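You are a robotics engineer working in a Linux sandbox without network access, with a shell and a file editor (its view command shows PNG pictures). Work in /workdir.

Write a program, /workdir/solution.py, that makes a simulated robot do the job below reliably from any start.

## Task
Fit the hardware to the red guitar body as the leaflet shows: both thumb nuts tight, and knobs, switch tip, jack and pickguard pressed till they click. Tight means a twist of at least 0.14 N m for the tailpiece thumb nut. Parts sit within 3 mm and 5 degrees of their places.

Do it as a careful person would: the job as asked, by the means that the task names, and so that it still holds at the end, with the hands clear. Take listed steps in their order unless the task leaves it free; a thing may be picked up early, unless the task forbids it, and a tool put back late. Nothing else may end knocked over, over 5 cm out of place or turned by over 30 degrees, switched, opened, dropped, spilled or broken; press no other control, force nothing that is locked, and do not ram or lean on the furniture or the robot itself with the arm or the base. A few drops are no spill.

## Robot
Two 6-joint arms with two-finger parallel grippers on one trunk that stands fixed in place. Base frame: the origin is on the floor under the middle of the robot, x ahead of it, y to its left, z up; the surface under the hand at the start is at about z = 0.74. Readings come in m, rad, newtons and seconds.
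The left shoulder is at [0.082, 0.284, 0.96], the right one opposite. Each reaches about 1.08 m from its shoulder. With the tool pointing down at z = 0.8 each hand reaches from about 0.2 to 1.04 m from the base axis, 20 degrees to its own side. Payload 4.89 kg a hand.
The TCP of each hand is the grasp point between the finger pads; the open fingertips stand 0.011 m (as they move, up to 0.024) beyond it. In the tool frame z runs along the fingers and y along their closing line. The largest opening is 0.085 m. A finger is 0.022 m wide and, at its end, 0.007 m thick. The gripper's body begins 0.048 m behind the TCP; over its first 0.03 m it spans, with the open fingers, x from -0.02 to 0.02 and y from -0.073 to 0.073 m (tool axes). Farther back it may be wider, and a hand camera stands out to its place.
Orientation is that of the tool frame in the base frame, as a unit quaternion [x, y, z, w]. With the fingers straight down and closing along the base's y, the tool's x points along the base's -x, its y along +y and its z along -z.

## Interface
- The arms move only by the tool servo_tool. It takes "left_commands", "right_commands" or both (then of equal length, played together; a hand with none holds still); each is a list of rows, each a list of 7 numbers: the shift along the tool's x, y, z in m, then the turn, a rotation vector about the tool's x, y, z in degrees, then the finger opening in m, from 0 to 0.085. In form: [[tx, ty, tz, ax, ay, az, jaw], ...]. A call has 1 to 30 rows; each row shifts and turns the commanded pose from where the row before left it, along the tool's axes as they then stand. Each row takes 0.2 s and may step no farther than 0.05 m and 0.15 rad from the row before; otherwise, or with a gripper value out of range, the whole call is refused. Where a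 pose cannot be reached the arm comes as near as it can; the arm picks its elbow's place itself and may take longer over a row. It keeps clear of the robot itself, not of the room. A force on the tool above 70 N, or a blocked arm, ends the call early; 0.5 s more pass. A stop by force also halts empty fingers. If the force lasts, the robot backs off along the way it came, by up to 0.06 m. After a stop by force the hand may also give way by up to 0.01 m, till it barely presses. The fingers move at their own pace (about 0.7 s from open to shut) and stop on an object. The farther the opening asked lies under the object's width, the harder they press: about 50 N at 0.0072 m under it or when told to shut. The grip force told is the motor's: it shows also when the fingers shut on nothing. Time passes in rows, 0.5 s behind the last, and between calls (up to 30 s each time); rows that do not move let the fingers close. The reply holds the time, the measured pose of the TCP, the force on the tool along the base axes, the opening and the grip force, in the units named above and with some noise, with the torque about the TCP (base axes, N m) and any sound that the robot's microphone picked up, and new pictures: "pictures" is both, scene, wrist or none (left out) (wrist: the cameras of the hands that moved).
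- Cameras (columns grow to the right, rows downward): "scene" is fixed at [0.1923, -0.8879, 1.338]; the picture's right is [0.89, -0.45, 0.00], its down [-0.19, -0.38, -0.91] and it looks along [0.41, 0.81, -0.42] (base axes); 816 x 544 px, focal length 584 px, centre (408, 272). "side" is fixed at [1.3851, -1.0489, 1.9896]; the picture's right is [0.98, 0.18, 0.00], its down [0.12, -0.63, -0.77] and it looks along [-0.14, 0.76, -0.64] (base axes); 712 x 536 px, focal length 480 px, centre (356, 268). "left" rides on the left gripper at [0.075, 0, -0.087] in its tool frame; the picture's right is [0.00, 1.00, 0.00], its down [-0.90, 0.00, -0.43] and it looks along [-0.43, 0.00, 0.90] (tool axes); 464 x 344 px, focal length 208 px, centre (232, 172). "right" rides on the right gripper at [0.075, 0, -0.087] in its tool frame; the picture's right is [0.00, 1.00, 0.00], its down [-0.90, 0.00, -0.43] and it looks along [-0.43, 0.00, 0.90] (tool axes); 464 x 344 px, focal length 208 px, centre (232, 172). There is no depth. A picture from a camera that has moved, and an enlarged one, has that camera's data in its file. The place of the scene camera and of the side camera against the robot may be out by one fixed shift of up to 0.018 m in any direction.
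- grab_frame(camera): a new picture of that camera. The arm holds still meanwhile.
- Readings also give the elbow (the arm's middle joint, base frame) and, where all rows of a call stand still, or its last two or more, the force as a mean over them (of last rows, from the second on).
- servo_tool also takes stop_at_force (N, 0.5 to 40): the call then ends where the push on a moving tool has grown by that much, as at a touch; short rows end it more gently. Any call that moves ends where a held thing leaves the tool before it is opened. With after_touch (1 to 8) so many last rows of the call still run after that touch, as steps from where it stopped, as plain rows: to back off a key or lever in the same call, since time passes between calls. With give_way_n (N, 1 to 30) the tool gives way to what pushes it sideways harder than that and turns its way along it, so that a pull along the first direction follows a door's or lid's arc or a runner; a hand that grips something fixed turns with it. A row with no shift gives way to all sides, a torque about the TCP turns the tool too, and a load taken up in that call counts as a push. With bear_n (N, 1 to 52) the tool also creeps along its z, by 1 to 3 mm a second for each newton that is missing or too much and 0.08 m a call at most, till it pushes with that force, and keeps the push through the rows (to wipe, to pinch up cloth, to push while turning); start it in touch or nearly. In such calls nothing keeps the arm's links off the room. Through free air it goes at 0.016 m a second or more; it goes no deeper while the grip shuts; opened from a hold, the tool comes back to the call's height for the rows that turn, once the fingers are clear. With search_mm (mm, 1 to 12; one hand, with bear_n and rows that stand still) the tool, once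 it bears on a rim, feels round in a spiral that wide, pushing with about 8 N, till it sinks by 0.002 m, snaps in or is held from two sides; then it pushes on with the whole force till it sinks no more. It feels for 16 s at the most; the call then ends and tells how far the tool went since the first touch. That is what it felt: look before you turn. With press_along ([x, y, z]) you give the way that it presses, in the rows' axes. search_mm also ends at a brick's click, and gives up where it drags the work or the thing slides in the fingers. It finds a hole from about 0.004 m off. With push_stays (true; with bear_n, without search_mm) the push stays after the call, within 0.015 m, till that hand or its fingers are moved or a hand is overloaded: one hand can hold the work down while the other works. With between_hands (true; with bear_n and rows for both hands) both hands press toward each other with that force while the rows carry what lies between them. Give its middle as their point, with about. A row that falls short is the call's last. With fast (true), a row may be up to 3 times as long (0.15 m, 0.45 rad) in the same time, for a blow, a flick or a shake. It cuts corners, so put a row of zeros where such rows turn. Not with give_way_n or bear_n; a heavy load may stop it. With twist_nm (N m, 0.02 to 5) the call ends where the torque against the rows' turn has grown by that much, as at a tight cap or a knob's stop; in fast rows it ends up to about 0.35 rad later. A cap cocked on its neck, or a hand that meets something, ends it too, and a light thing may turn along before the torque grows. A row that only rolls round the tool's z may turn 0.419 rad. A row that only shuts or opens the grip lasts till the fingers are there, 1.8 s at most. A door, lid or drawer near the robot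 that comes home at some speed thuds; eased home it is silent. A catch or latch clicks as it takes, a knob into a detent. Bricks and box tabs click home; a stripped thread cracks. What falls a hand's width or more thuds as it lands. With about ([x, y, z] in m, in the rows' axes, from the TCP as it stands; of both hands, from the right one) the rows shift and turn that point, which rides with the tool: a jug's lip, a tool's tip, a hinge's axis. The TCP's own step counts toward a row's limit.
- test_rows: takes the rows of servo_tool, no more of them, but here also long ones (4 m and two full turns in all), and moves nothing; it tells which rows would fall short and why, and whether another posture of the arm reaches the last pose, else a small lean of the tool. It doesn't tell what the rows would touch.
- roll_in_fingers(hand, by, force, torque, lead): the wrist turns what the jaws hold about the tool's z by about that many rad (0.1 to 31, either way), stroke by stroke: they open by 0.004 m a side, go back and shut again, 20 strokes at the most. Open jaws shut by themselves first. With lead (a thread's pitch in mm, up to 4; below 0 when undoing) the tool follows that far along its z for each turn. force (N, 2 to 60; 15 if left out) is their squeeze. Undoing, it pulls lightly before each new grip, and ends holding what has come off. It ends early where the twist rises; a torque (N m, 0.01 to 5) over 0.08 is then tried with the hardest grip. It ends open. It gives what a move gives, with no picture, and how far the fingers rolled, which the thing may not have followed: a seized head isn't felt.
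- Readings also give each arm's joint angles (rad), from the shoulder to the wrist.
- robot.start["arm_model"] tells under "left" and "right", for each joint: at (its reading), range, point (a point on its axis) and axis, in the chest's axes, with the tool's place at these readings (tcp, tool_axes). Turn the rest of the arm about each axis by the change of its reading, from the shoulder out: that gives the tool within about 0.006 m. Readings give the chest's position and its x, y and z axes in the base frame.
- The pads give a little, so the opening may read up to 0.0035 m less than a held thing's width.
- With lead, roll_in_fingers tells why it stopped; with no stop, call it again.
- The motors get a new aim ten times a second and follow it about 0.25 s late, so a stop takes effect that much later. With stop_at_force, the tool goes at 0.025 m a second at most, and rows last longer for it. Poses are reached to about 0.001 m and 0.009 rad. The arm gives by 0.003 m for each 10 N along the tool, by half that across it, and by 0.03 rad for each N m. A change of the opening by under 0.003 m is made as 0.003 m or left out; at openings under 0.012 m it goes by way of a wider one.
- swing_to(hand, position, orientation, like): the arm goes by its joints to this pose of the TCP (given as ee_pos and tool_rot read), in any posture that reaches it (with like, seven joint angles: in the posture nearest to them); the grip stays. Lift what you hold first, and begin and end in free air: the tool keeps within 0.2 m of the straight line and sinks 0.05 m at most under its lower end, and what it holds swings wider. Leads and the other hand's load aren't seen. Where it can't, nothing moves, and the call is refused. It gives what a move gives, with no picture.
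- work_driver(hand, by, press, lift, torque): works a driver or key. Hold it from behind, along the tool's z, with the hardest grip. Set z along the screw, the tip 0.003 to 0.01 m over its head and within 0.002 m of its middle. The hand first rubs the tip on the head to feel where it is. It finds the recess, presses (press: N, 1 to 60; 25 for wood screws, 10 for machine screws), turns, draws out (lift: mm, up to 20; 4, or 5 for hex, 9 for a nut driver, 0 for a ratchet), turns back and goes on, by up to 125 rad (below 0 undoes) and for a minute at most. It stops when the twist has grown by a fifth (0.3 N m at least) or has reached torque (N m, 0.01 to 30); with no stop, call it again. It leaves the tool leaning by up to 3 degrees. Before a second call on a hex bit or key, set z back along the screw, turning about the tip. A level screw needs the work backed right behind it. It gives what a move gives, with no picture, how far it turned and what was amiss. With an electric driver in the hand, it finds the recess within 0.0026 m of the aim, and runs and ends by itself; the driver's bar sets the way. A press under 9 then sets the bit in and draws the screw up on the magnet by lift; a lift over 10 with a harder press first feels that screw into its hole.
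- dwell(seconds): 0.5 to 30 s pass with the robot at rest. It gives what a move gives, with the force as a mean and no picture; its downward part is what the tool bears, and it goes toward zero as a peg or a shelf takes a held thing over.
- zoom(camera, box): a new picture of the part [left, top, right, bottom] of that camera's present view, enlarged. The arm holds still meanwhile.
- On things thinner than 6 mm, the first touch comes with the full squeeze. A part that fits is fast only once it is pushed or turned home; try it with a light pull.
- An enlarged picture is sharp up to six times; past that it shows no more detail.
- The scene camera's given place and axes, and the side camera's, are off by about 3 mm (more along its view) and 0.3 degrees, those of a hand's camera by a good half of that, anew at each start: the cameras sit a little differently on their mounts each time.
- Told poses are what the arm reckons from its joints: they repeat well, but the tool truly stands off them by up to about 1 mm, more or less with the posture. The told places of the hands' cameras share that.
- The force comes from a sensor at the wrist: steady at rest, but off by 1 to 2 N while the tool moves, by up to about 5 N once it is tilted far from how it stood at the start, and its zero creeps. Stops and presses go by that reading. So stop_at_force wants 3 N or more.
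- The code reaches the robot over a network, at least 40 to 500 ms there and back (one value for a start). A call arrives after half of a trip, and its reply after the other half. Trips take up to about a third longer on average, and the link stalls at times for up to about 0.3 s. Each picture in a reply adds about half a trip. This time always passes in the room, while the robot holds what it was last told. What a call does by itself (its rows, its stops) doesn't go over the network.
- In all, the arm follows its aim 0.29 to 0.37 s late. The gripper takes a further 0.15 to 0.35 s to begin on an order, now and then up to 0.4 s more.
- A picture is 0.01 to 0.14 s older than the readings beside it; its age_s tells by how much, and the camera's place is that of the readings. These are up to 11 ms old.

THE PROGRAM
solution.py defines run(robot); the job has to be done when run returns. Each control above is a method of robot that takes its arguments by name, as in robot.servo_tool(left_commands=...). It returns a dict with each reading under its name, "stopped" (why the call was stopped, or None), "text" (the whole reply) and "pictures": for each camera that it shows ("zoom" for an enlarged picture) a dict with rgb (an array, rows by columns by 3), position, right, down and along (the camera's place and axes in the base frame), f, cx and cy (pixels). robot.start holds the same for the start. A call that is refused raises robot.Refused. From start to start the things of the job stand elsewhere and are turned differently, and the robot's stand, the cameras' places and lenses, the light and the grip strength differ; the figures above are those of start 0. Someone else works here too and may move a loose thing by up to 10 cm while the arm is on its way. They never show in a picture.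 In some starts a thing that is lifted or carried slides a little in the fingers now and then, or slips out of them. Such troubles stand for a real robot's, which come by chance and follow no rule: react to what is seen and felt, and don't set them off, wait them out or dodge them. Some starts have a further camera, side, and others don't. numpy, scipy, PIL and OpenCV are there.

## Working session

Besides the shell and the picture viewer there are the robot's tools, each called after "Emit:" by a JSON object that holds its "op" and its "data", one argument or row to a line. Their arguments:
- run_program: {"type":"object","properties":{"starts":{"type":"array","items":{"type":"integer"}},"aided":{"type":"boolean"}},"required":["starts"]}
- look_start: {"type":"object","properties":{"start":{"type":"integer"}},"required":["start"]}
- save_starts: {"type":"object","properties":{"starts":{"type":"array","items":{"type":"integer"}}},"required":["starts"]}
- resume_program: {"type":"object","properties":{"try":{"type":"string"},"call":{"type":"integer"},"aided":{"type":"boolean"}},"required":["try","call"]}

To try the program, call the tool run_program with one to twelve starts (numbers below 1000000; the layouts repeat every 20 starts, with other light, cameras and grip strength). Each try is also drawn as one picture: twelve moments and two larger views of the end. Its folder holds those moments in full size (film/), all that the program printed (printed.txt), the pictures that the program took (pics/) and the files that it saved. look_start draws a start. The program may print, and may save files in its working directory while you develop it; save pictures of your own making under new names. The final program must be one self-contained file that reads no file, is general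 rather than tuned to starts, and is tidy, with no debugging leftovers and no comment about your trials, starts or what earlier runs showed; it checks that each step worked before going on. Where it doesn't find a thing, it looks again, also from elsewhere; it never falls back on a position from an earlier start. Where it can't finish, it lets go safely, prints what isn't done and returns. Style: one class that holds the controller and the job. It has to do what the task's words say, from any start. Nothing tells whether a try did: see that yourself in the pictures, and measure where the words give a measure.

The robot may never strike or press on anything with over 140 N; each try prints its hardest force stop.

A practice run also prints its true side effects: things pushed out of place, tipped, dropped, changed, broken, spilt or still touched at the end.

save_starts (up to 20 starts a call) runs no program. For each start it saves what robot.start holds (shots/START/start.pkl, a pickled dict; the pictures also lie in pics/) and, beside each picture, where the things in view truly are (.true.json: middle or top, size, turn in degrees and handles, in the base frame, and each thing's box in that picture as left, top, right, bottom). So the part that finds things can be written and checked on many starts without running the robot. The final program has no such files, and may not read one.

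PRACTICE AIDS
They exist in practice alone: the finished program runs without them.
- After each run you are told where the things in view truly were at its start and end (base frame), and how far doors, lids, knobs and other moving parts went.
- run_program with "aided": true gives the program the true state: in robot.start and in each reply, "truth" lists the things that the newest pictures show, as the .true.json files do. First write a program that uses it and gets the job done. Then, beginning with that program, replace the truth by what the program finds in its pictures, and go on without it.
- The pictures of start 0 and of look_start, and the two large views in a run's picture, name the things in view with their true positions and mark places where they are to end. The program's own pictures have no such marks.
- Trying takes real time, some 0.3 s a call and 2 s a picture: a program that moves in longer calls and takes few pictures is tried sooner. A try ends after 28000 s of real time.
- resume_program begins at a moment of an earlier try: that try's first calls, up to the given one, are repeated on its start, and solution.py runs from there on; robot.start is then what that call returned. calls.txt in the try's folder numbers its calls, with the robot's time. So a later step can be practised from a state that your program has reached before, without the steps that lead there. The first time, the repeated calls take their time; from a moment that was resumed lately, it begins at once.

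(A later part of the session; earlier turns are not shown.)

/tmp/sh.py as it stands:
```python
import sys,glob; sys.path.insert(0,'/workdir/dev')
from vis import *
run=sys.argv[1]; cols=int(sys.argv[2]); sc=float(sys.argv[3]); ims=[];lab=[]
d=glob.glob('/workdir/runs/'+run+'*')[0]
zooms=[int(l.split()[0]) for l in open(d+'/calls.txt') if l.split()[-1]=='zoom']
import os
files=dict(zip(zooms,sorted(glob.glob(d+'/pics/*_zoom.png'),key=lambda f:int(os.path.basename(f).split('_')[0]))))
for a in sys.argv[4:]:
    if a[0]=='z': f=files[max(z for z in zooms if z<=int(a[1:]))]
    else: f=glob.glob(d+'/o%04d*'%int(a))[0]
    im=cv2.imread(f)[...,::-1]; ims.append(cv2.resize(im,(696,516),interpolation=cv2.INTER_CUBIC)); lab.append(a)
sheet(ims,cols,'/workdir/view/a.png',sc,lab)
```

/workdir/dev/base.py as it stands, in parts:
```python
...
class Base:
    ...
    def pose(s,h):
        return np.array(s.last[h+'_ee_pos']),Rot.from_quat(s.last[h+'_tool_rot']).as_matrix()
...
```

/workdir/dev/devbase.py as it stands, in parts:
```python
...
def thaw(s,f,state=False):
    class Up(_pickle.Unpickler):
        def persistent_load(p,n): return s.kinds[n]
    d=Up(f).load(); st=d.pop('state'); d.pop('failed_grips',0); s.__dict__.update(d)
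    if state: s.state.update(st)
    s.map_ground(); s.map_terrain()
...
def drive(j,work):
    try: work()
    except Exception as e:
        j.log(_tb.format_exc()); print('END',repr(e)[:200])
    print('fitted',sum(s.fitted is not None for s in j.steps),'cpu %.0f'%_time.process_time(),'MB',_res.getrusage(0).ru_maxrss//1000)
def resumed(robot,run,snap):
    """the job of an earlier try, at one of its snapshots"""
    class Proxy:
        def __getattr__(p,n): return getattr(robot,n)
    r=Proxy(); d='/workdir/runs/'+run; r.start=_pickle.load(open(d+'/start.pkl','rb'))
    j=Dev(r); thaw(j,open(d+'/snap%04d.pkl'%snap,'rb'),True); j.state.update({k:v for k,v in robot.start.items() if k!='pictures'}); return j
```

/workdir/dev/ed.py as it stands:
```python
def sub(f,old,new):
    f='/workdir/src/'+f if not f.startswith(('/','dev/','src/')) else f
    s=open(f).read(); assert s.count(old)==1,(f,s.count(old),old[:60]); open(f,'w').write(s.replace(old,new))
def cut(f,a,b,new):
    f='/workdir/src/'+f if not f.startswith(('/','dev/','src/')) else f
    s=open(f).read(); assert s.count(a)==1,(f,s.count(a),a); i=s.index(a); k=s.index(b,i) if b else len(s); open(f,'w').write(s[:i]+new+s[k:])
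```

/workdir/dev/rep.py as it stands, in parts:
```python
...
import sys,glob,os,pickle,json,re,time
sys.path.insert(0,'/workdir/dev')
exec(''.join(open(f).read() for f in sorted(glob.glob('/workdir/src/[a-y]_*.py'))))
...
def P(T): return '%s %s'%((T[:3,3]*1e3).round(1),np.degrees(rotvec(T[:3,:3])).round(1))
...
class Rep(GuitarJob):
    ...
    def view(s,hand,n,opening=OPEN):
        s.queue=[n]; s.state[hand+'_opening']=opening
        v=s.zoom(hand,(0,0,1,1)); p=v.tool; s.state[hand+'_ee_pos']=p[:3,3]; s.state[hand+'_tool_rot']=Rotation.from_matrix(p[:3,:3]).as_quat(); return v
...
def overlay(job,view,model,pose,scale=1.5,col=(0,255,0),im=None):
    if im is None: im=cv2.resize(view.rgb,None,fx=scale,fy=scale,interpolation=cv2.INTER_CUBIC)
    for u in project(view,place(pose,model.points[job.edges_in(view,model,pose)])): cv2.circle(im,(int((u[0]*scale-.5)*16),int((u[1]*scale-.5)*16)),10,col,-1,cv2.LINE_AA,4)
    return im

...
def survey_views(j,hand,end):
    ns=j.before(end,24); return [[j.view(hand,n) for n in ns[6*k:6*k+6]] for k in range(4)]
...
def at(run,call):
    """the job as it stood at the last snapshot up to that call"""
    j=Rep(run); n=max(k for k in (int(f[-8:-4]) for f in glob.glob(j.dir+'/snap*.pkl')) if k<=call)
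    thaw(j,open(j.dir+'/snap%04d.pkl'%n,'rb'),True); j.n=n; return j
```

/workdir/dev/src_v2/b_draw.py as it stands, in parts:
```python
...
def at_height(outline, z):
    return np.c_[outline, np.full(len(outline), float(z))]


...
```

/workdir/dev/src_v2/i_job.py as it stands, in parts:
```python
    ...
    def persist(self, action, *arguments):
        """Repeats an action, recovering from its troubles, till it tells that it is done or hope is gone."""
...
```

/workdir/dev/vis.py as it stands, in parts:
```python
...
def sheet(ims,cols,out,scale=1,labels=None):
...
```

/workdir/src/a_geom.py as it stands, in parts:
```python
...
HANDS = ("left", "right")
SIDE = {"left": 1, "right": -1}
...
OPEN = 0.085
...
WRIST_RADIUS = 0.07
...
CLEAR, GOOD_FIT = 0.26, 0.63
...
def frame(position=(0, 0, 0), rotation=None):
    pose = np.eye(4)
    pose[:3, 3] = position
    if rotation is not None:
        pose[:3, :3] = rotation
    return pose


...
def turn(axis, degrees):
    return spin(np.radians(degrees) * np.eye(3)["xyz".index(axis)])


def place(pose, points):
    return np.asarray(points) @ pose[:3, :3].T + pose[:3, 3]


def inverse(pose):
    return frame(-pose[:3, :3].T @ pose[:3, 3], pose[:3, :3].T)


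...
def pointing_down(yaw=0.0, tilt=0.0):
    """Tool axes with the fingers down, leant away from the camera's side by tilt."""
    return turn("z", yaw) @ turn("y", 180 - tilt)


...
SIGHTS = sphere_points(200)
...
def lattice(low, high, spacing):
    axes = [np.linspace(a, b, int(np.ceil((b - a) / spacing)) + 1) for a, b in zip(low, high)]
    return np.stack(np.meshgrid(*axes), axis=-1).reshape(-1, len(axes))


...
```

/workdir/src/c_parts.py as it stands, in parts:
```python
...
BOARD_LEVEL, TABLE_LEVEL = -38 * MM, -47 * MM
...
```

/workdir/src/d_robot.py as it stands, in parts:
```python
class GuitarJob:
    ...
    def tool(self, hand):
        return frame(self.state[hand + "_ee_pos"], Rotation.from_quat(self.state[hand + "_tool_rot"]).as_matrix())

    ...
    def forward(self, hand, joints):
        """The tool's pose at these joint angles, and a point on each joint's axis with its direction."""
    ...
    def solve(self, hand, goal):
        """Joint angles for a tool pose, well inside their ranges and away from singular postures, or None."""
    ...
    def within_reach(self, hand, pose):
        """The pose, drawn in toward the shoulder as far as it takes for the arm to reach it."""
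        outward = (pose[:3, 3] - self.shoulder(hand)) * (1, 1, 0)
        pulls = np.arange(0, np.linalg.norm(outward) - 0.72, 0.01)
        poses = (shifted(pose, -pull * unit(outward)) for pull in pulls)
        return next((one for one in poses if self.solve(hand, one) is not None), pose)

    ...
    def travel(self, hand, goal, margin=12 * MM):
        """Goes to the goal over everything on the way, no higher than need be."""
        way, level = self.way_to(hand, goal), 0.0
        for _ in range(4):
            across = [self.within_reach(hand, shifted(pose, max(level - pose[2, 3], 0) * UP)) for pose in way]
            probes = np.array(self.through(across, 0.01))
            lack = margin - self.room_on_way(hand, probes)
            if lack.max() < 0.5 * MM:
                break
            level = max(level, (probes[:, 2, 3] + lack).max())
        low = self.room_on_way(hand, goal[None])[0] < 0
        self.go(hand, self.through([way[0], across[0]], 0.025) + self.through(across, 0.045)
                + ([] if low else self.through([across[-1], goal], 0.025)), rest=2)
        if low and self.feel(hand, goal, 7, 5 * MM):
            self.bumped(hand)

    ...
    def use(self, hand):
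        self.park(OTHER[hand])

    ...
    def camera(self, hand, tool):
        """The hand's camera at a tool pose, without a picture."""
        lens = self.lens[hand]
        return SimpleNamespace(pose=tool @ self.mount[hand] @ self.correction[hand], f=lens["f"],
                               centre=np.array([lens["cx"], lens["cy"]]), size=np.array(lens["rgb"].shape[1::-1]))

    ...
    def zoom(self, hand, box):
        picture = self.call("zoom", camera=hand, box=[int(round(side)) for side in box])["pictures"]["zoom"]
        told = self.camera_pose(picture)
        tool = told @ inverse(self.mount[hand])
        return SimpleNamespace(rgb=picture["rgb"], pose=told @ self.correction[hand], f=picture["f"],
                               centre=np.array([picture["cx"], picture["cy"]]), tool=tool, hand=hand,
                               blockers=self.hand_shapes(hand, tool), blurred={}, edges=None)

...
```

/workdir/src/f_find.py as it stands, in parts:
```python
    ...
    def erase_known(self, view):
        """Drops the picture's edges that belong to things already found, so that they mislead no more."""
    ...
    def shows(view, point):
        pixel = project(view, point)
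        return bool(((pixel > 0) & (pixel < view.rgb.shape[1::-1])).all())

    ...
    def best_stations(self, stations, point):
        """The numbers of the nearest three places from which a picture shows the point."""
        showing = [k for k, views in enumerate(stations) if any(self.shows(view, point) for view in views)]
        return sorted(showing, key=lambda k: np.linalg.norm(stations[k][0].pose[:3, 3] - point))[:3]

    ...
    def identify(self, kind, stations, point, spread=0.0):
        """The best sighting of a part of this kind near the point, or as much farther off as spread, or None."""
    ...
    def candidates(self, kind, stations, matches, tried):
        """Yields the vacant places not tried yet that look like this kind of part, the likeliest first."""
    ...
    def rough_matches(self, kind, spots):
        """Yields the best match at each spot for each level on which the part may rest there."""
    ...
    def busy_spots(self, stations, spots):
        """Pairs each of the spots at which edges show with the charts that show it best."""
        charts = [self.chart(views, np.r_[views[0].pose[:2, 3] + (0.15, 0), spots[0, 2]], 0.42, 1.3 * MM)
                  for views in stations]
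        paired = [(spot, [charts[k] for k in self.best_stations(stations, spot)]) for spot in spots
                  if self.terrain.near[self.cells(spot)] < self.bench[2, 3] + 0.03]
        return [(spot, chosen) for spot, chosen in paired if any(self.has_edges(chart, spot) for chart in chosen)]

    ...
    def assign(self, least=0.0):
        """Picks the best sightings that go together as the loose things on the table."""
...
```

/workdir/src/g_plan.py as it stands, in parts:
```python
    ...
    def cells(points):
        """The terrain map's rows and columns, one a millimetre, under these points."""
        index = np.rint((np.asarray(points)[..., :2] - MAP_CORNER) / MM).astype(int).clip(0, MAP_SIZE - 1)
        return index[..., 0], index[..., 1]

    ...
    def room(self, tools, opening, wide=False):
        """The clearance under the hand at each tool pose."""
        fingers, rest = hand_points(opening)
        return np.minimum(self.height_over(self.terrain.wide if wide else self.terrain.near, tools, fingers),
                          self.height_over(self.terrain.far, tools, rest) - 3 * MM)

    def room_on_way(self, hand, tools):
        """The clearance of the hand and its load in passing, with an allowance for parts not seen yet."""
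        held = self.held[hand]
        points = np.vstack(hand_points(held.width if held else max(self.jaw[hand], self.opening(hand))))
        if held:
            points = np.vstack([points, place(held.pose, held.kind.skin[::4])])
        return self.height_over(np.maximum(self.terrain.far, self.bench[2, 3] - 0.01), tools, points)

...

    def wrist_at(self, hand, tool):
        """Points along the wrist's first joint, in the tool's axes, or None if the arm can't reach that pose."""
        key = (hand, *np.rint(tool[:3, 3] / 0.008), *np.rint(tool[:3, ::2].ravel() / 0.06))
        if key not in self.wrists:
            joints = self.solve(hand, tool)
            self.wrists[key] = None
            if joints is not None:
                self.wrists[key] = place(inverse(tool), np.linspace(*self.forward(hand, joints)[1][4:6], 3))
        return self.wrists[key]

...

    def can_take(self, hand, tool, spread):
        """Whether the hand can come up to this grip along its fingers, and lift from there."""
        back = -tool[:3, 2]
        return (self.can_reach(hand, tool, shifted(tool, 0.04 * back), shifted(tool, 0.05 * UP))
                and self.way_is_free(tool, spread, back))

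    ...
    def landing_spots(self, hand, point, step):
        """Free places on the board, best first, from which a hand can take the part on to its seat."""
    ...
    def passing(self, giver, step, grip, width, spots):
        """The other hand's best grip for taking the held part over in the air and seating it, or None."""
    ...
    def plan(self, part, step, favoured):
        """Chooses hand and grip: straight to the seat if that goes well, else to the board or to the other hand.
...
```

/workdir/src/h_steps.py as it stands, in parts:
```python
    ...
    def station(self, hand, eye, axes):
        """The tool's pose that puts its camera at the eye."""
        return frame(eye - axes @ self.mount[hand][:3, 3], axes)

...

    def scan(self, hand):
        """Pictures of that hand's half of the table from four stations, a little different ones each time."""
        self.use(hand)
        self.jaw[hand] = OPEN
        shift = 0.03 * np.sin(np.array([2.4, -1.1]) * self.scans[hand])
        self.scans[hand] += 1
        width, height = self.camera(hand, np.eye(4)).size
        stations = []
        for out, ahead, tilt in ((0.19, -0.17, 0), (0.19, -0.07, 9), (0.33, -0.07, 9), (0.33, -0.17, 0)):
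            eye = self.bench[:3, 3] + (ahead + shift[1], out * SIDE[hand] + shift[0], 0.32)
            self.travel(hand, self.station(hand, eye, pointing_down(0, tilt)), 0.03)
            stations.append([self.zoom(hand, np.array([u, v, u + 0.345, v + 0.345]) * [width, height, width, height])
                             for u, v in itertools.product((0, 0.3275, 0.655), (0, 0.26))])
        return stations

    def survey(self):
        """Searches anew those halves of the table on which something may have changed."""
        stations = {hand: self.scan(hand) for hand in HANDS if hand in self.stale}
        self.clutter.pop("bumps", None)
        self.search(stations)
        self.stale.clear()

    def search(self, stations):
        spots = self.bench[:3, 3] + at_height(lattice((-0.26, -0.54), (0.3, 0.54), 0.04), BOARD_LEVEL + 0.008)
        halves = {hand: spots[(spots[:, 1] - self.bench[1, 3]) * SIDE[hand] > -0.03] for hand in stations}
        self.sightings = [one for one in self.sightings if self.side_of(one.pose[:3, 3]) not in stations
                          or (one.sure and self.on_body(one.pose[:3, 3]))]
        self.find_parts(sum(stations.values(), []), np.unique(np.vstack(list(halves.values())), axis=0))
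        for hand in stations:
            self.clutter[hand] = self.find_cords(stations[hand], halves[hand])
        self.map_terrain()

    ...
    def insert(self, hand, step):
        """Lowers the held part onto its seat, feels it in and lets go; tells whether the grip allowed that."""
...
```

```bash
cd /workdir && python3 - <<'EOF'
import sys; sys.path.insert(0,'/workdir/dev')
from ed import *
cut('g_plan.py','    def wrist_at(self','    def can_take(self','''    def wrist_room(self, hand, tool):
        """The clearance under the forearm's end and the wrist at a tool pose; nan if the arm can't reach that pose."""
        key = (hand, *np.rint(tool[:3, 3] / 0.008), *np.rint(tool[:3, ::2].ravel() / 0.06))
        if key not in self.wrists:
            joints = self.solve(hand, tool)
            self.wrists[key] = None if joints is None else place(inverse(tool), self.forward(hand, joints)[1][4:6])
        if self.wrists[key] is None:
            return np.nan
        axis = place(tool, np.linspace(*self.wrists[key], 3))
        underside = axis[:, None] + WRIST_RADIUS * SIGHTS[len(SIGHTS) // 2:]
        return (underside[..., 2] - self.terrain.far[self.cells(underside)]).min()

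    def can_reach(self, hand, *tools):
        return all(self.wrist_room(hand, tool) > 0 for tool in tools)

''')
sub('d_robot.py','''            lack = margin - self.room_on_way(hand, probes)
''','''            wrists = np.array([self.wrist_room(hand, pose) if pose[2, 2] > -0.9 else np.nan for pose in probes])
            lack = np.fmax(margin - self.room_on_way(hand, probes), -wrists)
''')
EOF
cat dev/x2.py; awk 'length>120{print FILENAME": "FNR}' src/*.py
cat > /tmp/tt.py <<'EOF'
exec(open('/workdir/dev/rep.py').read())
np.set_printoptions(precision=3,suppress=True,linewidth=200)
j=Rep('037_start441'); thaw(j,open('/tmp/reg_037_start441.pkl','rb'))
a=j.view('right',143).tool; b=j.view('right',148).tool; mid=frame((a[:3,3]+b[:3,3])/2,a[:3,:3])
print([round(j.wrist_room('right',mid@frame((0,0,d)))*1e3,1) for d in (-0.03,0,0.02,0.05,0.09)])
goal=mid@frame((0,0,-0.03)); start=frame((0.42,-0.56,1.037),pointing_down())
j.state['right_ee_pos']=start[:3,3]; j.state['right_tool_rot']=Rotation.from_matrix(start[:3,:3]).as_quat(); j.state['right_joint angles']=j.solve('right',start)
def go(h,poses,rest=1): print(len(poses),np.array([j.wrist_room(h,p) for p in poses]))
j.go=go; t=time.process_time(); j.travel('right',goal); print(time.process_time()-t)
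part=[p for p in j.loose if p.kind.name=='cream pickup'][0]; step=j.steps[1]
p=j.plan(part,step,'left'); q=j.passing('left',step,p.grip,p.width,j.landing_spots('left',part.pose[:3,3],step))
print(p.aim,q.pose[:3,3],[round(j.wrist_room(h,q.pose@g)*1e3) for h,g in (('left',p.grip),('right',q.grip))])
EOF
OMP_NUM_THREADS=1 python3 /tmp/tt.py && ./mk.sh x2
```

```text
def run(robot):
    j=Dev(robot); drive(j,j.work)
[np.float64(32.6), np.float64(18.2), np.float64(8.9), np.float64(-6.9), np.float64(-35.5)]
25 [0.458 0.448 0.436 0.424 0.411 0.397 0.382 0.367 0.352 0.336 0.32  0.303 0.286 0.269 0.251 0.234 0.215 0.192 0.163 0.138 0.107 0.082 0.065 0.049 0.033]
0.1724376870000004
pass [0.745 0.341 0.848] [209, 4]
2571 solution.py
```

Emit:
{"op": "run_program", "data": {
  "starts": [441,223,437]
}}

```text
start 441: the program ran to its end; ended at 1994 s after 1136 calls; force stops 0; side effects: none; picture: runs/039_start441/film.png
truly, at the start (base frame, m): cream bar pickup middle [0.772, 0.317, 0.761], turned -165.0 degrees; black bar pickup middle [0.924, 0.267, 0.752], turned 90.0 degrees; six-saddle bridge middle [0.549, -0.007, 0.754], turned -153.0 degrees; stop tailpiece middle [0.571, 0.372, 0.754], turned -79.0 degrees; control plate middle [0.83, -0.325, 0.764], turned -90.0 degrees; amber control knob middle [0.767, -0.296, 0.757], turned -40.0 degrees; amber control knob middle [0.963, -0.266, 0.748], turned -92.0 degrees; amber control knob middle [0.87, -0.421, 0.748], turned 171.0 degrees; tailpiece thumb nut middle [0.547, 0.128, 0.75], turned 13.0 degrees; tailpiece thumb nut middle [0.575, 0.319, 0.754], turned 119.0 degrees; switch tip middle [0.584, -0.145, 0.755], turned 92.0 degrees; output jack cup middle [0.721, -0.31, 0.762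], turned 6.0 degrees; raised pickguard middle [0.619, -0.417, 0.753], turned 48.0 degrees; half-size guitar body middle [0.734, -0.005, 0.779], turned -90.0 degrees; guitar work board middle [0.715, -0.01, 0.752], turned -90.0 degrees
truly, at the end (base frame, m): cream bar pickup middle [0.736, -0.085, 0.784], turned -90.0 degrees; black bar pickup middle [0.735, 0.005, 0.784], turned 90.0 degrees; six-saddle bridge middle [0.735, 0.045, 0.798], turned 90.0 degrees; stop tailpiece middle [0.735, 0.089, 0.795], turned -90.0 degrees; control plate middle [0.645, 0.07, 0.788], turned -90.0 degrees; amber control knob middle [0.645, 0.115, 0.799], turned -119.0 degrees; amber control knob middle [0.645, 0.082, 0.799], turned -80.0 degrees; amber control knob middle [0.646, 0.049, 0.799], turned -52.0 degrees; tailpiece thumb nut middle [0.694, 0.089, 0.806], turned -16.0 degrees; tailpiece thumb nut middle [0.776, 0.089, 0.806], turned 84.0 degrees; switch tip middle [0.646, 0.02, 0.803], turned -79.0 degrees; output jack cup middle [0.715, 0.143, 0.783], turned 15.0 degrees; raised pickguard middle [0.665, -0.074, 0.788], turned -90.0 degrees
All the hardware is fitted.
fitted 13 cpu 458 MB 478

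start 223: the program ran to its end; ended at 2914 s after 1453 calls; force stops 0; side effects: none; picture: runs/039_start223/film.png
truly, at the start (base frame, m): cream bar pickup middle [1.013, 0.284, 0.752], turned -59.0 degrees; black bar pickup middle [0.822, 0.363, 0.761], turned -23.0 degrees; six-saddle bridge middle [0.694, 0.259, 0.755], turned -76.0 degrees; stop tailpiece middle [0.625, 0.16, 0.754], turned 1.0 degrees; control plate middle [0.935, -0.294, 0.763], turned 178.0 degrees; amber control knob middle [0.81, -0.265, 0.757], turned -90.0 degrees; amber control knob middle [0.841, -0.332, 0.757], turned 92.0 degrees; amber control knob middle [0.774, -0.421, 0.752], turned 7.0 degrees; tailpiece thumb nut middle [0.64, 0.343, 0.754], turned -77.0 degrees; tailpiece thumb nut middle [0.595, 0.388, 0.75], turned 88.0 degrees; output jack cup middle [0.613, -0.143, 0.762], turned -90.0 degrees; raised pickguard middle [0.608, -0.357, 0.753], turned -59.0 degrees; blue patch plug middle [0.855, 0.432, 0.747], turned -90.0 degrees; blue patch plug middle [0.855, 0.474, 0.747], turned -90.0 degrees; red patch plug middle [0.855, 0.516, 0.747], turned -90.0 degrees; guitar work board middle [0.765, -0.01, 0.752], turned -90.0 degrees
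truly, at the end (base frame, m): cream bar pickup middle [0.785, -0.085, 0.784], turned -90.0 degrees; black bar pickup middle [0.785, 0.005, 0.784], turned -90.0 degrees; six-saddle bridge middle [0.784, 0.045, 0.798], turned 90.0 degrees; stop tailpiece middle [0.784, 0.089, 0.795], turned -90.0 degrees; control plate middle [0.695, 0.069, 0.788], turned -90.0 degrees; amber control knob middle [0.695, 0.114, 0.799], turned -67.0 degrees; amber control knob middle [0.695, 0.081, 0.799], turned 132.0 degrees; amber control knob middle [0.695, 0.048, 0.799], turned 137.0 degrees; tailpiece thumb nut middle [0.825, 0.089, 0.806], turned -106.0 degrees; tailpiece thumb nut middle [0.743, 0.089, 0.806], turned 116.0 degrees; switch tip middle [0.696, 0.019, 0.803], turned -94.0 degrees; output jack cup middle [0.764, 0.143, 0.783], turned -35.0 degrees; raised pickguard middle [0.714, -0.074, 0.788], turned -90.0 degrees
All the hardware is fitted.
fitted 13 cpu 539 MB 497

start 437: the program ran to its end; ended at 1737 s after 899 calls; force stops 0; side effects: none; picture: runs/039_start437/film.png
truly, at the start (base frame, m): cream bar pickup middle [0.847, 0.205, 0.761], turned -34.0 degrees; black bar pickup middle [0.945, 0.266, 0.757], turned 8.0 degrees; six-saddle bridge middle [0.641, 0.209, 0.755], turned 104.0 degrees; stop tailpiece middle [0.676, 0.339, 0.754], turned 99.0 degrees; control plate middle [0.955, -0.334, 0.761], turned 12.0 degrees; amber control knob middle [0.819, -0.332, 0.757], turned -89.0 degrees; amber control knob middle [0.858, -0.351, 0.757], turned 176.0 degrees; amber control knob middle [0.709, -0.473, 0.753], turned -99.0 degrees; tailpiece thumb nut middle [0.788, 0.291, 0.754], turned 50.0 degrees; tailpiece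 thumb nut middle [0.612, 0.278, 0.754], turned 15.0 degrees; switch tip middle [0.611, -0.283, 0.755], turned 46.0 degrees; output jack cup middle [0.946, -0.471, 0.752], turned 59.0 degrees; raised pickguard middle [0.706, -0.35, 0.758], turned 161.0 degrees; guitar work board middle [0.765, -0.06, 0.752], turned -90.0 degrees; half-size guitar body middle [0.784, -0.055, 0.779], turned -90.0 degrees
truly, at the end (base frame, m): cream bar pickup middle [0.785, -0.135, 0.784], turned -90.0 degrees; black bar pickup middle [0.785, -0.045, 0.784], turned -90.0 degrees; six-saddle bridge middle [0.785, -0.005, 0.798], turned 91.0 degrees; stop tailpiece middle [0.785, 0.038, 0.795], turned 90.0 degrees; control plate middle [0.695, 0.019, 0.788], turned -90.0 degrees; amber control knob middle [0.695, 0.064, 0.799], turned -64.0 degrees; amber control knob middle [0.695, 0.031, 0.799], turned -128.0 degrees; amber control knob middle [0.695, -0.002, 0.799], turned -73.0 degrees; tailpiece thumb nut middle [0.744, 0.039, 0.806], turned 27.0 degrees; tailpiece thumb nut middle [0.826, 0.039, 0.806], turned -19.0 degrees; switch tip middle [0.695, -0.031, 0.803], turned 81.0 degrees; output jack cup middle [0.765, 0.093, 0.783], turned -179.0 degrees; raised pickguard middle [0.714, -0.124, 0.788], turned -90.0 degrees
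All the hardware is fitted.
fitted 13 cpu 229 MB 473
```

```bash
cd /workdir; for r in 039_start441 039_start223 039_start437; do echo == $r; grep -E "leant|blocked|TROUBLE|BUG|thud|PUSH|offered|plan (pass|aside|lying|NONE)|REOPENED" runs/$r/log.txt | cut -c1-190; done
```

```text
== 039_start441
[76 96s] TROUBLE the black pickup is no longer where it was
[88 109s] TROUBLE the black pickup is not where it was expected
[122 159s] TROUBLE the black pickup is not where it was expected
[128 166s] TROUBLE the black pickup is not where it was expected
[128 166s] TROUBLE no black pickup is in sight
[191 228s] TROUBLE the black pickup is not where it was expected
[198 241s] TROUBLE the black pickup is not where it was expected
[204 250s] TROUBLE the black pickup is not where it was expected
[210 256s] TROUBLE the black pickup is not where it was expected
[217 268s] TROUBLE the black pickup is not where it was expected
[223 276s] TROUBLE the black pickup is not where it was expected
[230 286s] TROUBLE the black pickup is not where it was expected
[230 286s] TROUBLE no black pickup is in sight
[239 296s] TROUBLE the black pickup is not on its seat
[477 633s] TROUBLE the tailpiece slipped out of the fingers
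[989 1713s] plan aside right cost 34.8 lean 20 grip lean 0 width 48.2 spread 62.0 in hand [25.  -0.2 25.2] [  -0. -180.   -0.] t 5
[1020 1768s] plan pass right cost 18.3 lean 35 grip lean 90 width 2.5 spread 59.0 in hand [20.  -6.7 33.1] [   0.  -127.3 -127.3] t 7
[1051 1831s]   offered 0.80 [0.5 2.5 0.6] [ 0.2 -0.2  2.7] at [ 715.4 -358.   803.7] taker in hand [-28.   -3.4  20.7] [  -0. -180.   -0.] leans 45 45
== 039_start223
[179 288s] TROUBLE the left hand was stopped: stopped in row 11 (left hand): the held thing left the tool; the commanded pose is now the measured one
[244 370s] plan pass left cost 16.5 lean 30 grip lean 150 width 13.0 spread 21.0 in hand [ 0.  -0.  28.1] [ -46.6   -0.  -173.9] t 32
[277 464s]   offered 0.46 [-1.9 -0.4 -0.3] [-0.7 -0.1 -0. ] at [764.7 221.3 846.5] taker in hand [17.3  0.  12.2] [  -0. -150.   -0.] leans 60 60
[317 539s] TROUBLE the bridge is not on its seat
[382 630s] plan pass left cost 18.1 lean 15 grip lean 165 width 13.0 spread 21.0 in hand [-9.7 -0.  18.2] [  23.5    0.  -178.5] t 29
[416 727s]   offered 0.81 [ 0.1 -0.  -4.2] [-0.4 -3.7  0.2] at [736.4 221.2 833.7] taker in hand [-17.3  -0.   32.2] [173.9   0.  -46.6] leans 67 66
[477 845s] TROUBLE the tailpiece slipped as it was lifted
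[623 1236s] TROUBLE the left hand was stopped: stopped in row 12 (left hand): the held thing left the tool; the commanded pose is now the measured one
[705 1359s] plan lying left cost 31.9 lean 45 grip lean 135 width 21.0 spread 35.0 in hand [ 6.  -0.  22.5] [ 63.5   8.4 153.3] t 1
[1082 2178s] plan aside right cost 33.4 lean 1 grip lean 90 width 11.8 spread 26.0 in hand [ 0.   0.  19.4] [ -0. -90.  -0.] t 0
[1200 2399s] plan pass right cost 16.2 lean 33 grip lean 90 width 2.5 spread 59.0 in hand [20.   6.8 33.9] [  -0.   127.3 -127.3] t 11
[1232 2482s]   offered 0.91 [ 1.4 -8.3  0.4] [-0.3 -0.5 -2.2] at [ 736.5 -354.8  804.5] taker in hand [-28.   -3.4  20.7] [  -0. -180.   -0.] leans 47 47
[1248 2521s] TROUBLE the left hand was stopped: stopped in row 11 (left hand): the held thing left the tool; the commanded pose is now the measured one
[1287 2582s] TROUBLE the pickguard is no longer where it was
[1299 2598s] TROUBLE the pickguard is not where it was expected
[1333 2652s] plan pass right cost 20.3 lean 49 grip lean 90 width 2.5 spread 46.0 in hand [-14.1   6.8  40.7] [ 88.4  19.6 -19.6] t 2
[1367 2729s]   offered 0.77 [-0.   1.9  0.7] [0.1 0.4 1.2] at [ 707.7 -224.   838.2] taker in hand [-28.   -3.4  20.7] [  -0. -180.   -0.] leans 45 45
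== 039_start437
[73 93s] plan pass left cost 17.6 lean 61 grip lean 60 width 34.3 spread 48.0 in hand [-0.   0.  29.9] [  0. 120.   0.] t 2
[108 158s]   offered 0.82 [-2.  -0.4  0.7] [-0.2 -0.1  0. ] at [780.6 230.7 797.3] taker in hand [-12.    0.   25.3] [  -0. -180.   -0.] leans 30 30
[772 1496s] TROUBLE the pickguard is not where it was expected
[806 1538s] plan pass right cost 16.5 lean 35 grip lean 90 width 2.5 spread 59.0 in hand [-20.    6.8  33.1] [90.  0.  0.] t 9
[837 1608s]   offered 0.81 [2.  4.3 1. ] [-1.  -0.2  2.7] at [ 766.6 -404.3  806.8] taker in hand [-28.   -3.4  20.7] [  -0. -180.   -0.] leans 47 47
```

```bash
cd /workdir && sed -n '1,/^\[3[0-9][0-9] /p' runs/039_start441/log.txt | cut -c1-330 | head -70; python3 /tmp/sh.py 039_start441 6 0.45 z69 z71 z73 z76 z78 z80 z82 z84 z86 z88 z118 z120 z122 z124 z126 z128 z187 z194 z200 z206 z213 z219 z226 z235
```

```text
[3 10s] calibrate left True [-1.8 -0.1  4.2] [ 0.1  0.  -0. ]
[7 17s] calibrate right True [-1.3 -0.3  3. ] [-0.  0.  0.]
[8 17s] body 0.80 [735.2   0.8 787.5] [  0.1   0.1 -90.1] [array([150., 150., 150.]), array([150., 150., 150.])]
[8 17s] stand 0.94 [940.4  -0.1 742.9] [  0.1   0.  -93.5] [array([184., 181., 168.]), array([195., 185., 172.])]
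[66 49s] SURVEY ['left', 'right'] 87s pickguard [ 619. -417.  754.] t20 0.85/0.64; control plate [ 830. -325.  765.] t0 0.79/0.62; cream pickup [772. 316. 763.] t178 0.87/0.45; jack [ 721. -310.  763.] t0 0.81/0.57; black pickup [924. 267. 753.] t0 0.69/0.43; tailpiece [571. 372. 755.] t0 0.66/0.45; switch tip [ 584. -144.  756.
[73 92s] inspect black pickup [923.2 266.9 753.3] tilt 0.1 share 0.77 rating 0.51 
[73 92s] plan seat left cost 2.1 lean 0 grip lean 0 width 34.3 spread 48.0 in hand [-0.   0.  25.3] [  -0. -180.   -0.] t 0
[76 96s] last look 0.13 F [ 0.1  0.  -0.1] w 60.5
[76 96s] TROUBLE the black pickup is no longer where it was
[88 109s] inspect black pickup [923.2 266.9 753.3] NONE  
[88 109s] TROUBLE the black pickup is not where it was expected
[116 123s] SURVEY ['left'] 30s tailpiece [571. 372. 755.] t0 0.68/0.47; cream pickup [772. 317. 762.] t1 0.64/0.41; thumb nut [547. 128. 751.] t36 0.64/0.33; thumb nut [575. 319. 754.] t0 0.55/0.34; black pickup [525. 313. 760.] t93 0.50/0.07 | plugs 7 | missing ['black pickup']
[122 159s] inspect black pickup [524.9 313.4 760.4] NONE  
[122 159s] TROUBLE the black pickup is not where it was expected
[128 166s] inspect black pickup [524.7 300.  760. ] NONE  
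[128 166s] TROUBLE the black pickup is not where it was expected
[128 166s] TROUBLE no black pickup is in sight
[185 191s] SURVEY ['left', 'right'] 100s control plate [ 830. -326.  765.] t0 0.76/0.59; jack [ 721. -310.  762.] t0 0.79/0.62; switch tip [ 584. -145.  756.] t91 0.83/0.58; pickguard [ 619. -417.  753.] t18 0.81/0.49; tailpiece [571. 372. 754.] t0 0.69/0.50; cream pickup [772. 317. 762.] t1 0.67/0.45; bridge [549.  -7. 755.] t1
[191 228s] inspect black pickup [524.3 -33.1 759.1] NONE  
[191 228s] TROUBLE the black pickup is not where it was expected
[198 241s] inspect black pickup [525.3 182.8 758.4] NONE  
[198 241s] TROUBLE the black pickup is not where it was expected
[204 250s] inspect black pickup [523.9 532.6 757.3] NONE  
[204 250s] TROUBLE the black pickup is not where it was expected
[210 256s] inspect black pickup [525.  259.8 761.5] NONE  
[210 256s] TROUBLE the black pickup is not where it was expected
[217 268s] inspect black pickup [ 525.8 -285.3  759.7] NONE  
[217 268s] TROUBLE the black pickup is not where it was expected
[223 276s] inspect black pickup [ 525.4 -204.5  758.6] NONE  
[223 276s] TROUBLE the black pickup is not where it was expected
[230 286s] inspect black pickup [524.3 336.1 759.3] NONE  
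[230 286s] TROUBLE the black pickup is not where it was expected
[230 286s] TROUBLE no black pickup is in sight
[239 296s]   body 0.90 [ 0.4 -0.8 -0.5] [ 0.  -0.1  0.1]
[239 296s] EXAM black pickup NONE share 0.24 aside 0.9 above 14.2 lean 3.7  
[239 296s] TROUBLE the black pickup is not on its seat
[296 324s] SURVEY ['left', 'right'] 90s switch tip [ 584. -145.  757.] t89 0.94/0.71; control plate [ 830. -326.  765.] t0 0.80/0.63; cream pickup [772. 316. 764.] t178 0.87/0.44; pickguard [ 619. -417.  754.] t18 0.86/0.49; jack [ 721. -310.  763.] t0 0.79/0.61; tailpiece [571. 372. 754.] t0 0.65/0.43; bridge [549.  -7. 755.] t
[303 365s] inspect black pickup [1004.7  263.7  753. ] tilt 0.1 share 0.74 rating 0.49 
```

View /workdir/view/a.png

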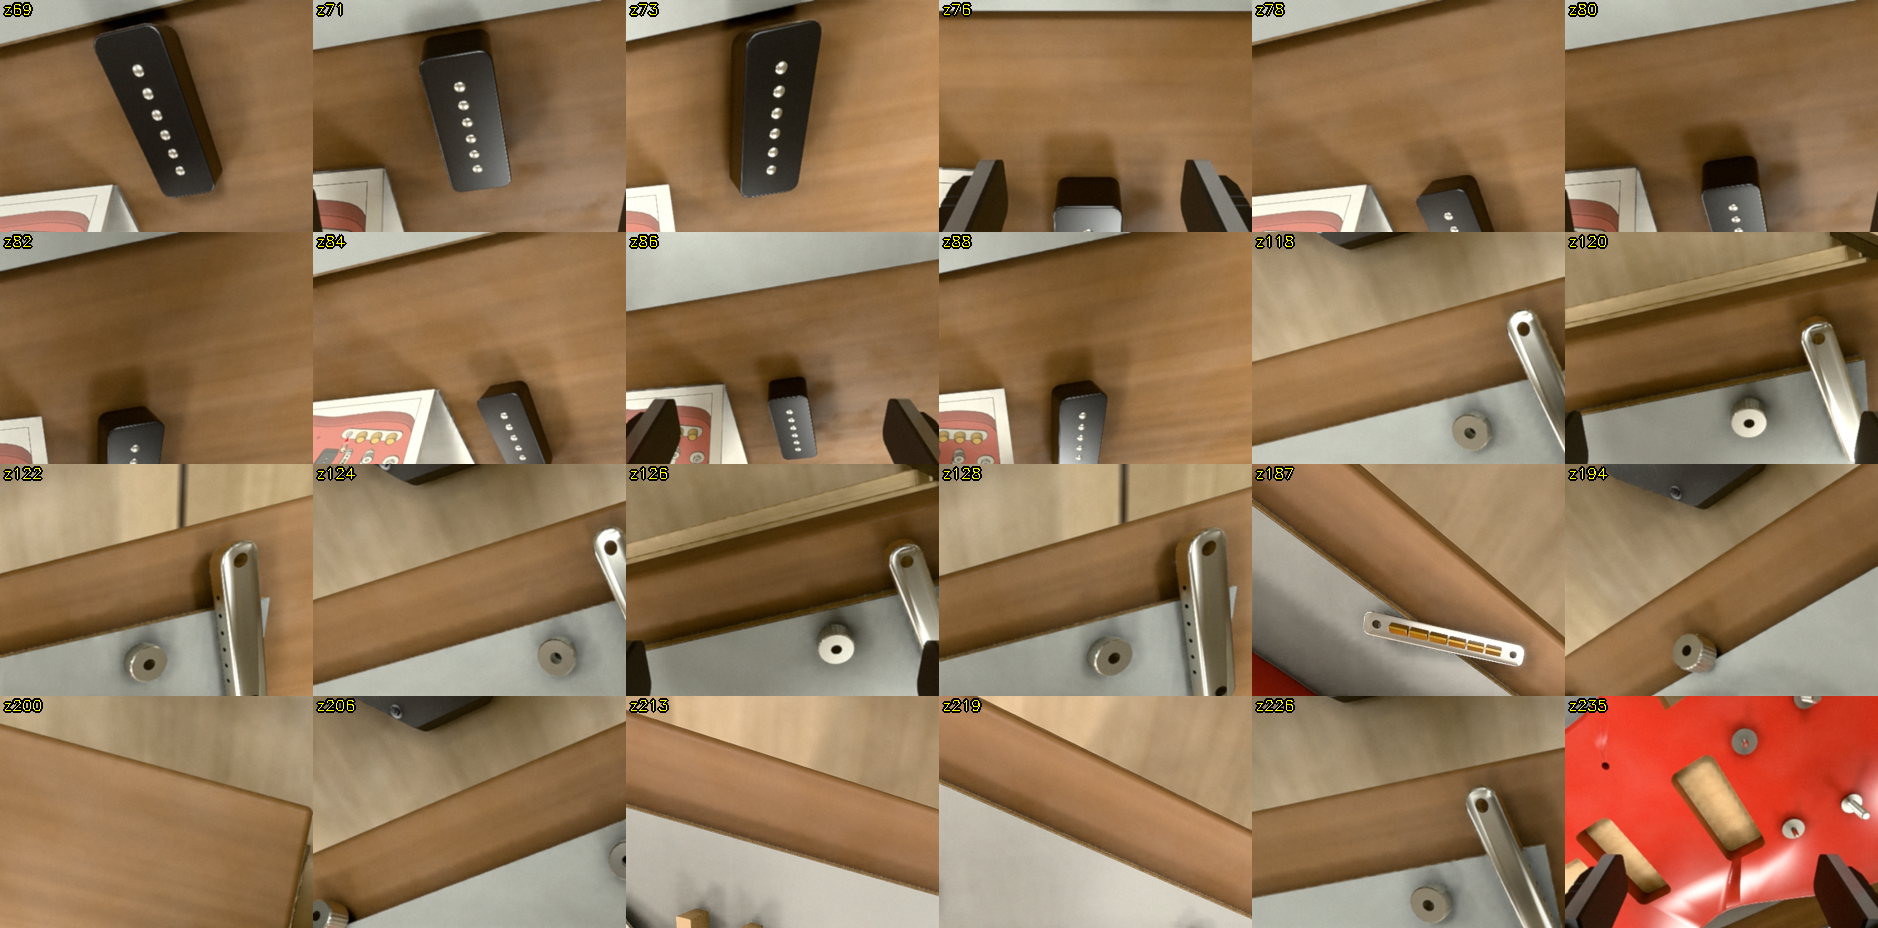

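```bash
cd /workdir && cat > /tmp/t5.py <<'EOF'
exec(open('/workdir/dev/rep.py').read())
true=np.array([1.0047,0.2637,0.753]); ims=[]
for call,end in ((88,116),(128,156)):
    j=at('039_start441',call); k=j.kinds['black pickup']
    end=max(z for z in j.zooms if z<=end); st=survey_views(j,'left',end)
    print('snap',j.n,'vain',j.vain_searches,'best stations',j.best_stations(st,true))
    for views in st:
        v=[v for v in views if j.shows(v,true)]
        ims.append(overlay(j,v[0],k.model,frame(true,turn('z',0)),1.0) if v else np.zeros_like(views[0].rgb))
    spots = j.bench[:3, 3] + at_height(lattice((-0.26, -0.03), (0.3, 0.54), 0.04), BOARD_LEVEL + 0.008)
    j.sightings=[s for s in j.sightings if s.kind is not k]; j.assign(CLEAR)
    for erased in (0,1):
        if erased:
            for v in sum(st,[]): j.erase_known(v)
        busy=j.busy_spots(st,spots); ms=sorted(j.rough_matches(k,busy),key=lambda m:-m[0])
        near=[(n,round(e,2),(p[:3,3]*1e3).round(),p[2,:3].round(1)) for n,(e,p) in enumerate(ms) if np.linalg.norm(p[:3,3]-true)<0.02][:3]
        c=list(itertools.islice(j.candidates(k,st,ms,[]),14))
        print(' erased',erased,'true ranks',near,'top',[round(m[0],2) for m in ms[:3]]); print('   cands',[tuple((p*1e3).round()[:2].astype(int).tolist()) for p in c])
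    s=j.identify(k,st,true); print(' identify at truth',None if s is None else (P(s.pose),s.share,s.rating))
sheet([cv2.resize(i,(696,516)) for i in ims],4,'/workdir/view/a.png',0.65,[str(i) for i in range(8)])
EOF
OMP_NUM_THREADS=1 timeout 550 python3 /tmp/t5.py
```

```text
snap 88 vain 0 best stations []
 erased 0 true ranks [] top [np.float64(0.74), np.float64(0.58), np.float64(0.56)]
   cands [(567, 310), (541, 4), (530, 29), (526, 162), (526, 328), (814, 444), (811, 488), (875, 484), (834, 484), (607, 19), (539, 171), (526, 286), (526, 402), (814, 529)]
 erased 1 true ranks [] top [np.float64(0.5), np.float64(0.5), np.float64(0.49)]
   cands [(526, 300), (526, 179), (526, 334), (526, 393), (530, 60)]Traceback (most recent call last):
  File "/tmp/t5.py", line 19, in <module>
    s=j.identify(k,st,true); print(' identify at truth',None if s is None else (P(s.pose),s.share,s.rating))
  File "<string>", line 1217, in identify
  File "<string>", line 1104, in best_matches
IndexError: list index out of range
```

View /workdir/view/a.png

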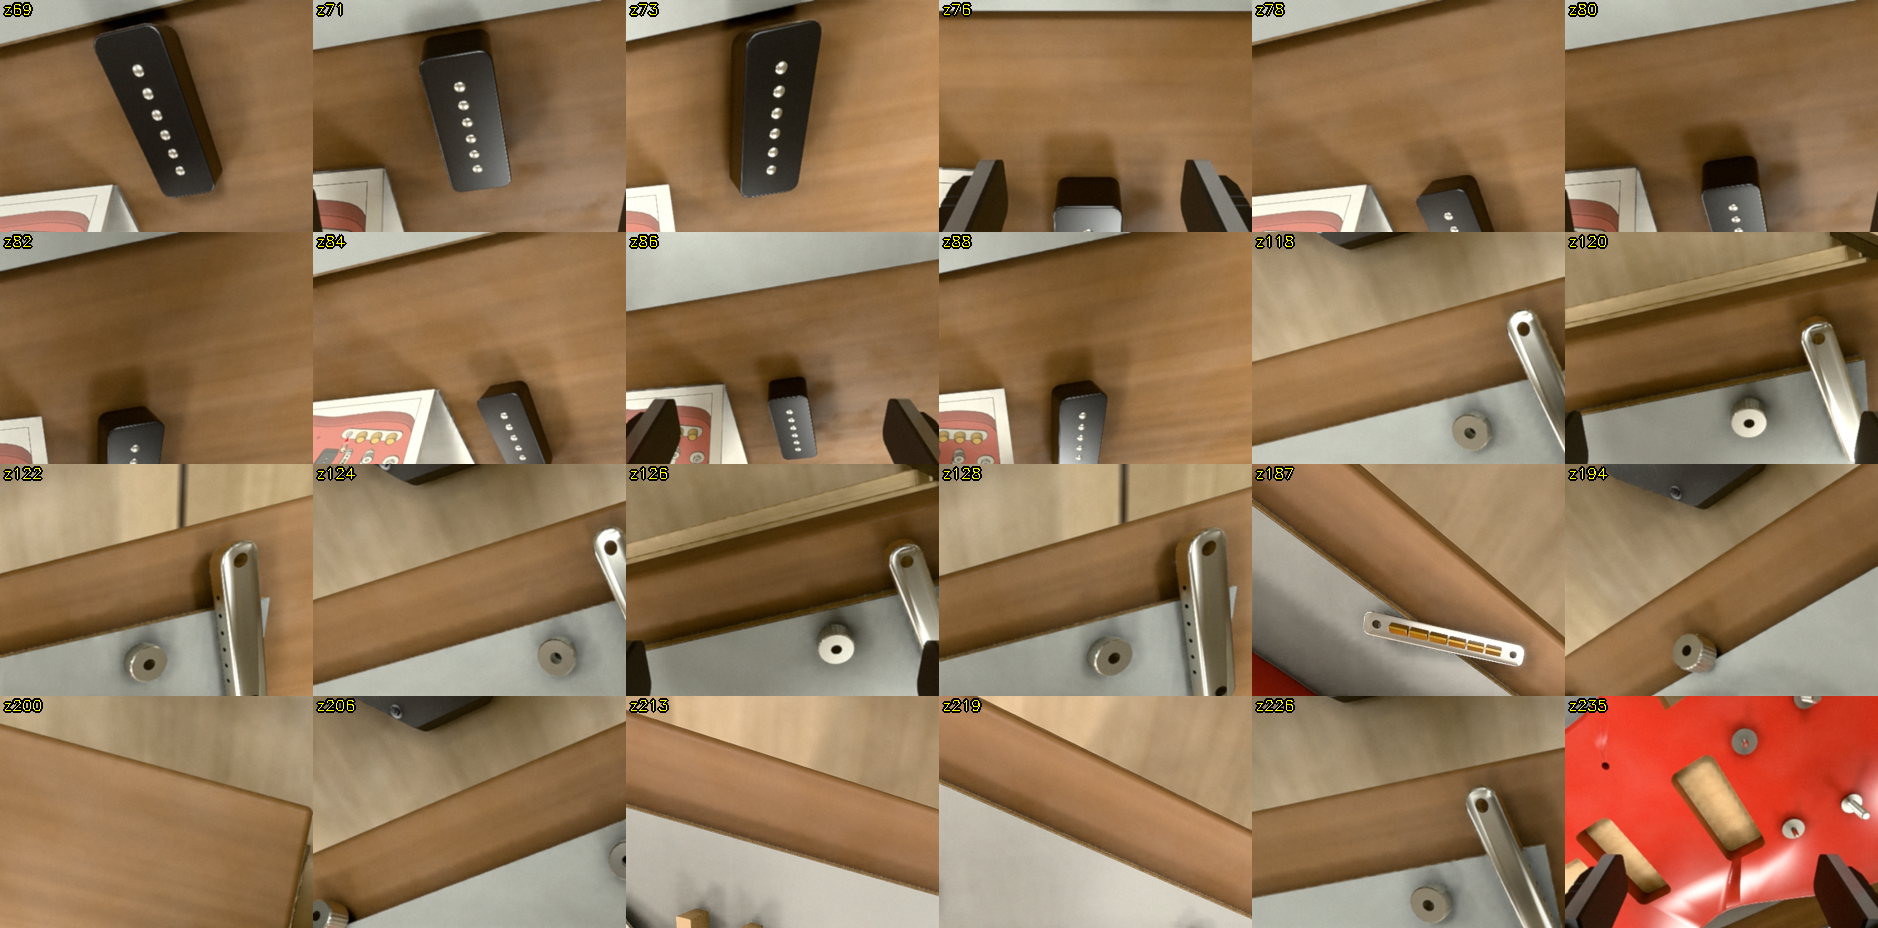

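```bash
cd /workdir && python3 - <<'EOF'
import sys; sys.path.insert(0,'/workdir/dev')
from ed import *
cut('h_steps.py','    def scan(self, hand):','    def survey(self):','''    def scan(self, hand):
        """Pictures of that hand's half of the table; later scans shift a little each time and look farther out."""
        self.use(hand)
        self.jaw[hand] = OPEN
        shift = 0.03 * np.sin(np.array([2.4, -1.1]) * self.scans[hand])
        far = [(0.36, -0.01, 15), (0.22, -0.01, 15)] if self.scans[hand] else []
        self.scans[hand] += 1
        width, height = self.camera(hand, np.eye(4)).size
        stations = []
        for out, ahead, tilt in [(0.19, -0.17, 0), (0.19, -0.07, 9), (0.33, -0.07, 9), (0.33, -0.17, 0), *far]:
            eye = self.bench[:3, 3] + (ahead + shift[1], out * SIDE[hand] + shift[0], 0.32)
            self.travel(hand, self.within_reach(hand, self.station(hand, eye, pointing_down(0, tilt))), 0.03)
            stations.append([self.zoom(hand, np.array([u, v, u + 0.345, v + 0.345]) * [width, height, width, height])
                             for u, v in itertools.product((0, 0.3275, 0.655), (0, 0.26))])
        return stations

''')
sub('h_steps.py','lattice((-0.26, -0.54), (0.3, 0.54), 0.04)','lattice((-0.26, -0.58), (0.38, 0.58), 0.04)')
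EOF
cat > /tmp/t6.py <<'EOF'
exec(open('/workdir/dev/rep.py').read())
print(np.unique(lattice((-0.26, -0.54), (0.3, 0.54), 0.04)[:,0]).size,np.unique(lattice((-0.26, -0.54), (0.3, 0.54), 0.04)[:,1]).size,np.unique(lattice((-0.26, -0.58), (0.38, 0.58), 0.04)[:,0]).size,np.unique(lattice((-0.26, -0.58), (0.38, 0.58), 0.04)[:,1]).size)
for f in sorted(glob.glob('/tmp/reg_*.pkl')):
    run=f[9:-4]; j=Rep(run); thaw(j,open(f,'rb')); out=[]
    for hand in HANDS:
        for (o,a,t),sx,sy in itertools.product(((0.36,-0.01,15),(0.22,-0.01,15)),(-.03,.03),(-.03,.03)):
            T=j.station(hand,j.bench[:3,3]+(a+sx,o*SIDE[hand]+sy,0.32),pointing_down(0,t)); W=j.within_reach(hand,T)
            out.append((np.linalg.norm((W-T)[:3,3]),j.solve(hand,W) is None,j.room(W[None],OPEN,True)[0]))
    out=np.array(out); print(run,j.bench[:2,3]*1e3,'pull %.2f unreachable %d room %.3f'%(out[:,0].max(),out[:,1].sum(),out[:,2].min()))
EOF
OMP_NUM_THREADS=1 python3 /tmp/t6.py; cat dev/y5.py
cat > dev/y6.py <<'EOF'
def run(robot):
    j=resumed(robot,'039_start441',88)
    drive(j,lambda:j.persist(j.advance,j.steps[0]))
EOF
./mk.sh y6; awk 'length>120{print FILENAME": "FNR}' src/*.py
```

```text
16 28 17 30
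023_start210 [735.    0.5] pull 0.00 unreachable 0 room 0.241
023_start214 [735.   99.7] pull 0.00 unreachable 0 room 0.242
028_start227 [735.7   0.3] pull 0.00 unreachable 0 room 0.242
028_start229 [785.1  51.5] pull 0.00 unreachable 0 room 0.242
030_start413 [737.1 -47.3] pull 0.00 unreachable 0 room 0.241
030_start415 [735.2 -48.7] pull 0.00 unreachable 0 room 0.241
030_start417 [784.1 -48.3] pull 0.00 unreachable 0 room 0.242
030_start418 [734.5   0.9] pull 0.00 unreachable 0 room 0.241
036_start420 [735.3   0.8] pull 0.00 unreachable 0 room 0.241
036_start422 [734.6  -1.6] pull 0.00 unreachable 0 room 0.241
036_start423 [785.2   0.6] pull 0.00 unreachable 0 room 0.242
036_start425 [832.7  -0.6] pull 0.00 unreachable 0 room 0.241
036_start428 [732.9   1.2] pull 0.00 unreachable 0 room 0.242
036_start439 [784.6  50.4] pull 0.00 unreachable 0 room 0.242
037_start431 [735.7   0.8] pull 0.00 unreachable 0 room 0.241
037_start441 [735.1   0.7] pull 0.00 unreachable 0 room 0.242
037_start444 [734.5   1.2] pull 0.00 unreachable 0 room 0.242
037_start446 [734.3 -49.9] pull 0.00 unreachable 0 room 0.242
037_start452 [735.2   0.5] pull 0.00 unreachable 0 room 0.242
037_start456 [784.8  99.6] pull 0.00 unreachable 0 room 0.242
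RUN,STEPS='028_start232',[3]
def run(robot):
    import glob
    T={int(l.split()[0]):float(l.split()[1]) for l in open('/workdir/runs/'+RUN+'/calls.txt') if l[0].isdigit()}
    n=min((int(f[-8:-4]) for f in glob.glob('/workdir/runs/'+RUN+'/snap*.pkl')),key=lambda k:abs(T[k]-robot.start['clock']))
    j=resumed(robot,RUN,n); j.log('resumed',n)
    def work():
        for k in STEPS: j.persist(j.advance,j.steps[k])
        for h in HANDS: j.park(h)
    drive(j,work)
2573 solution.py
```

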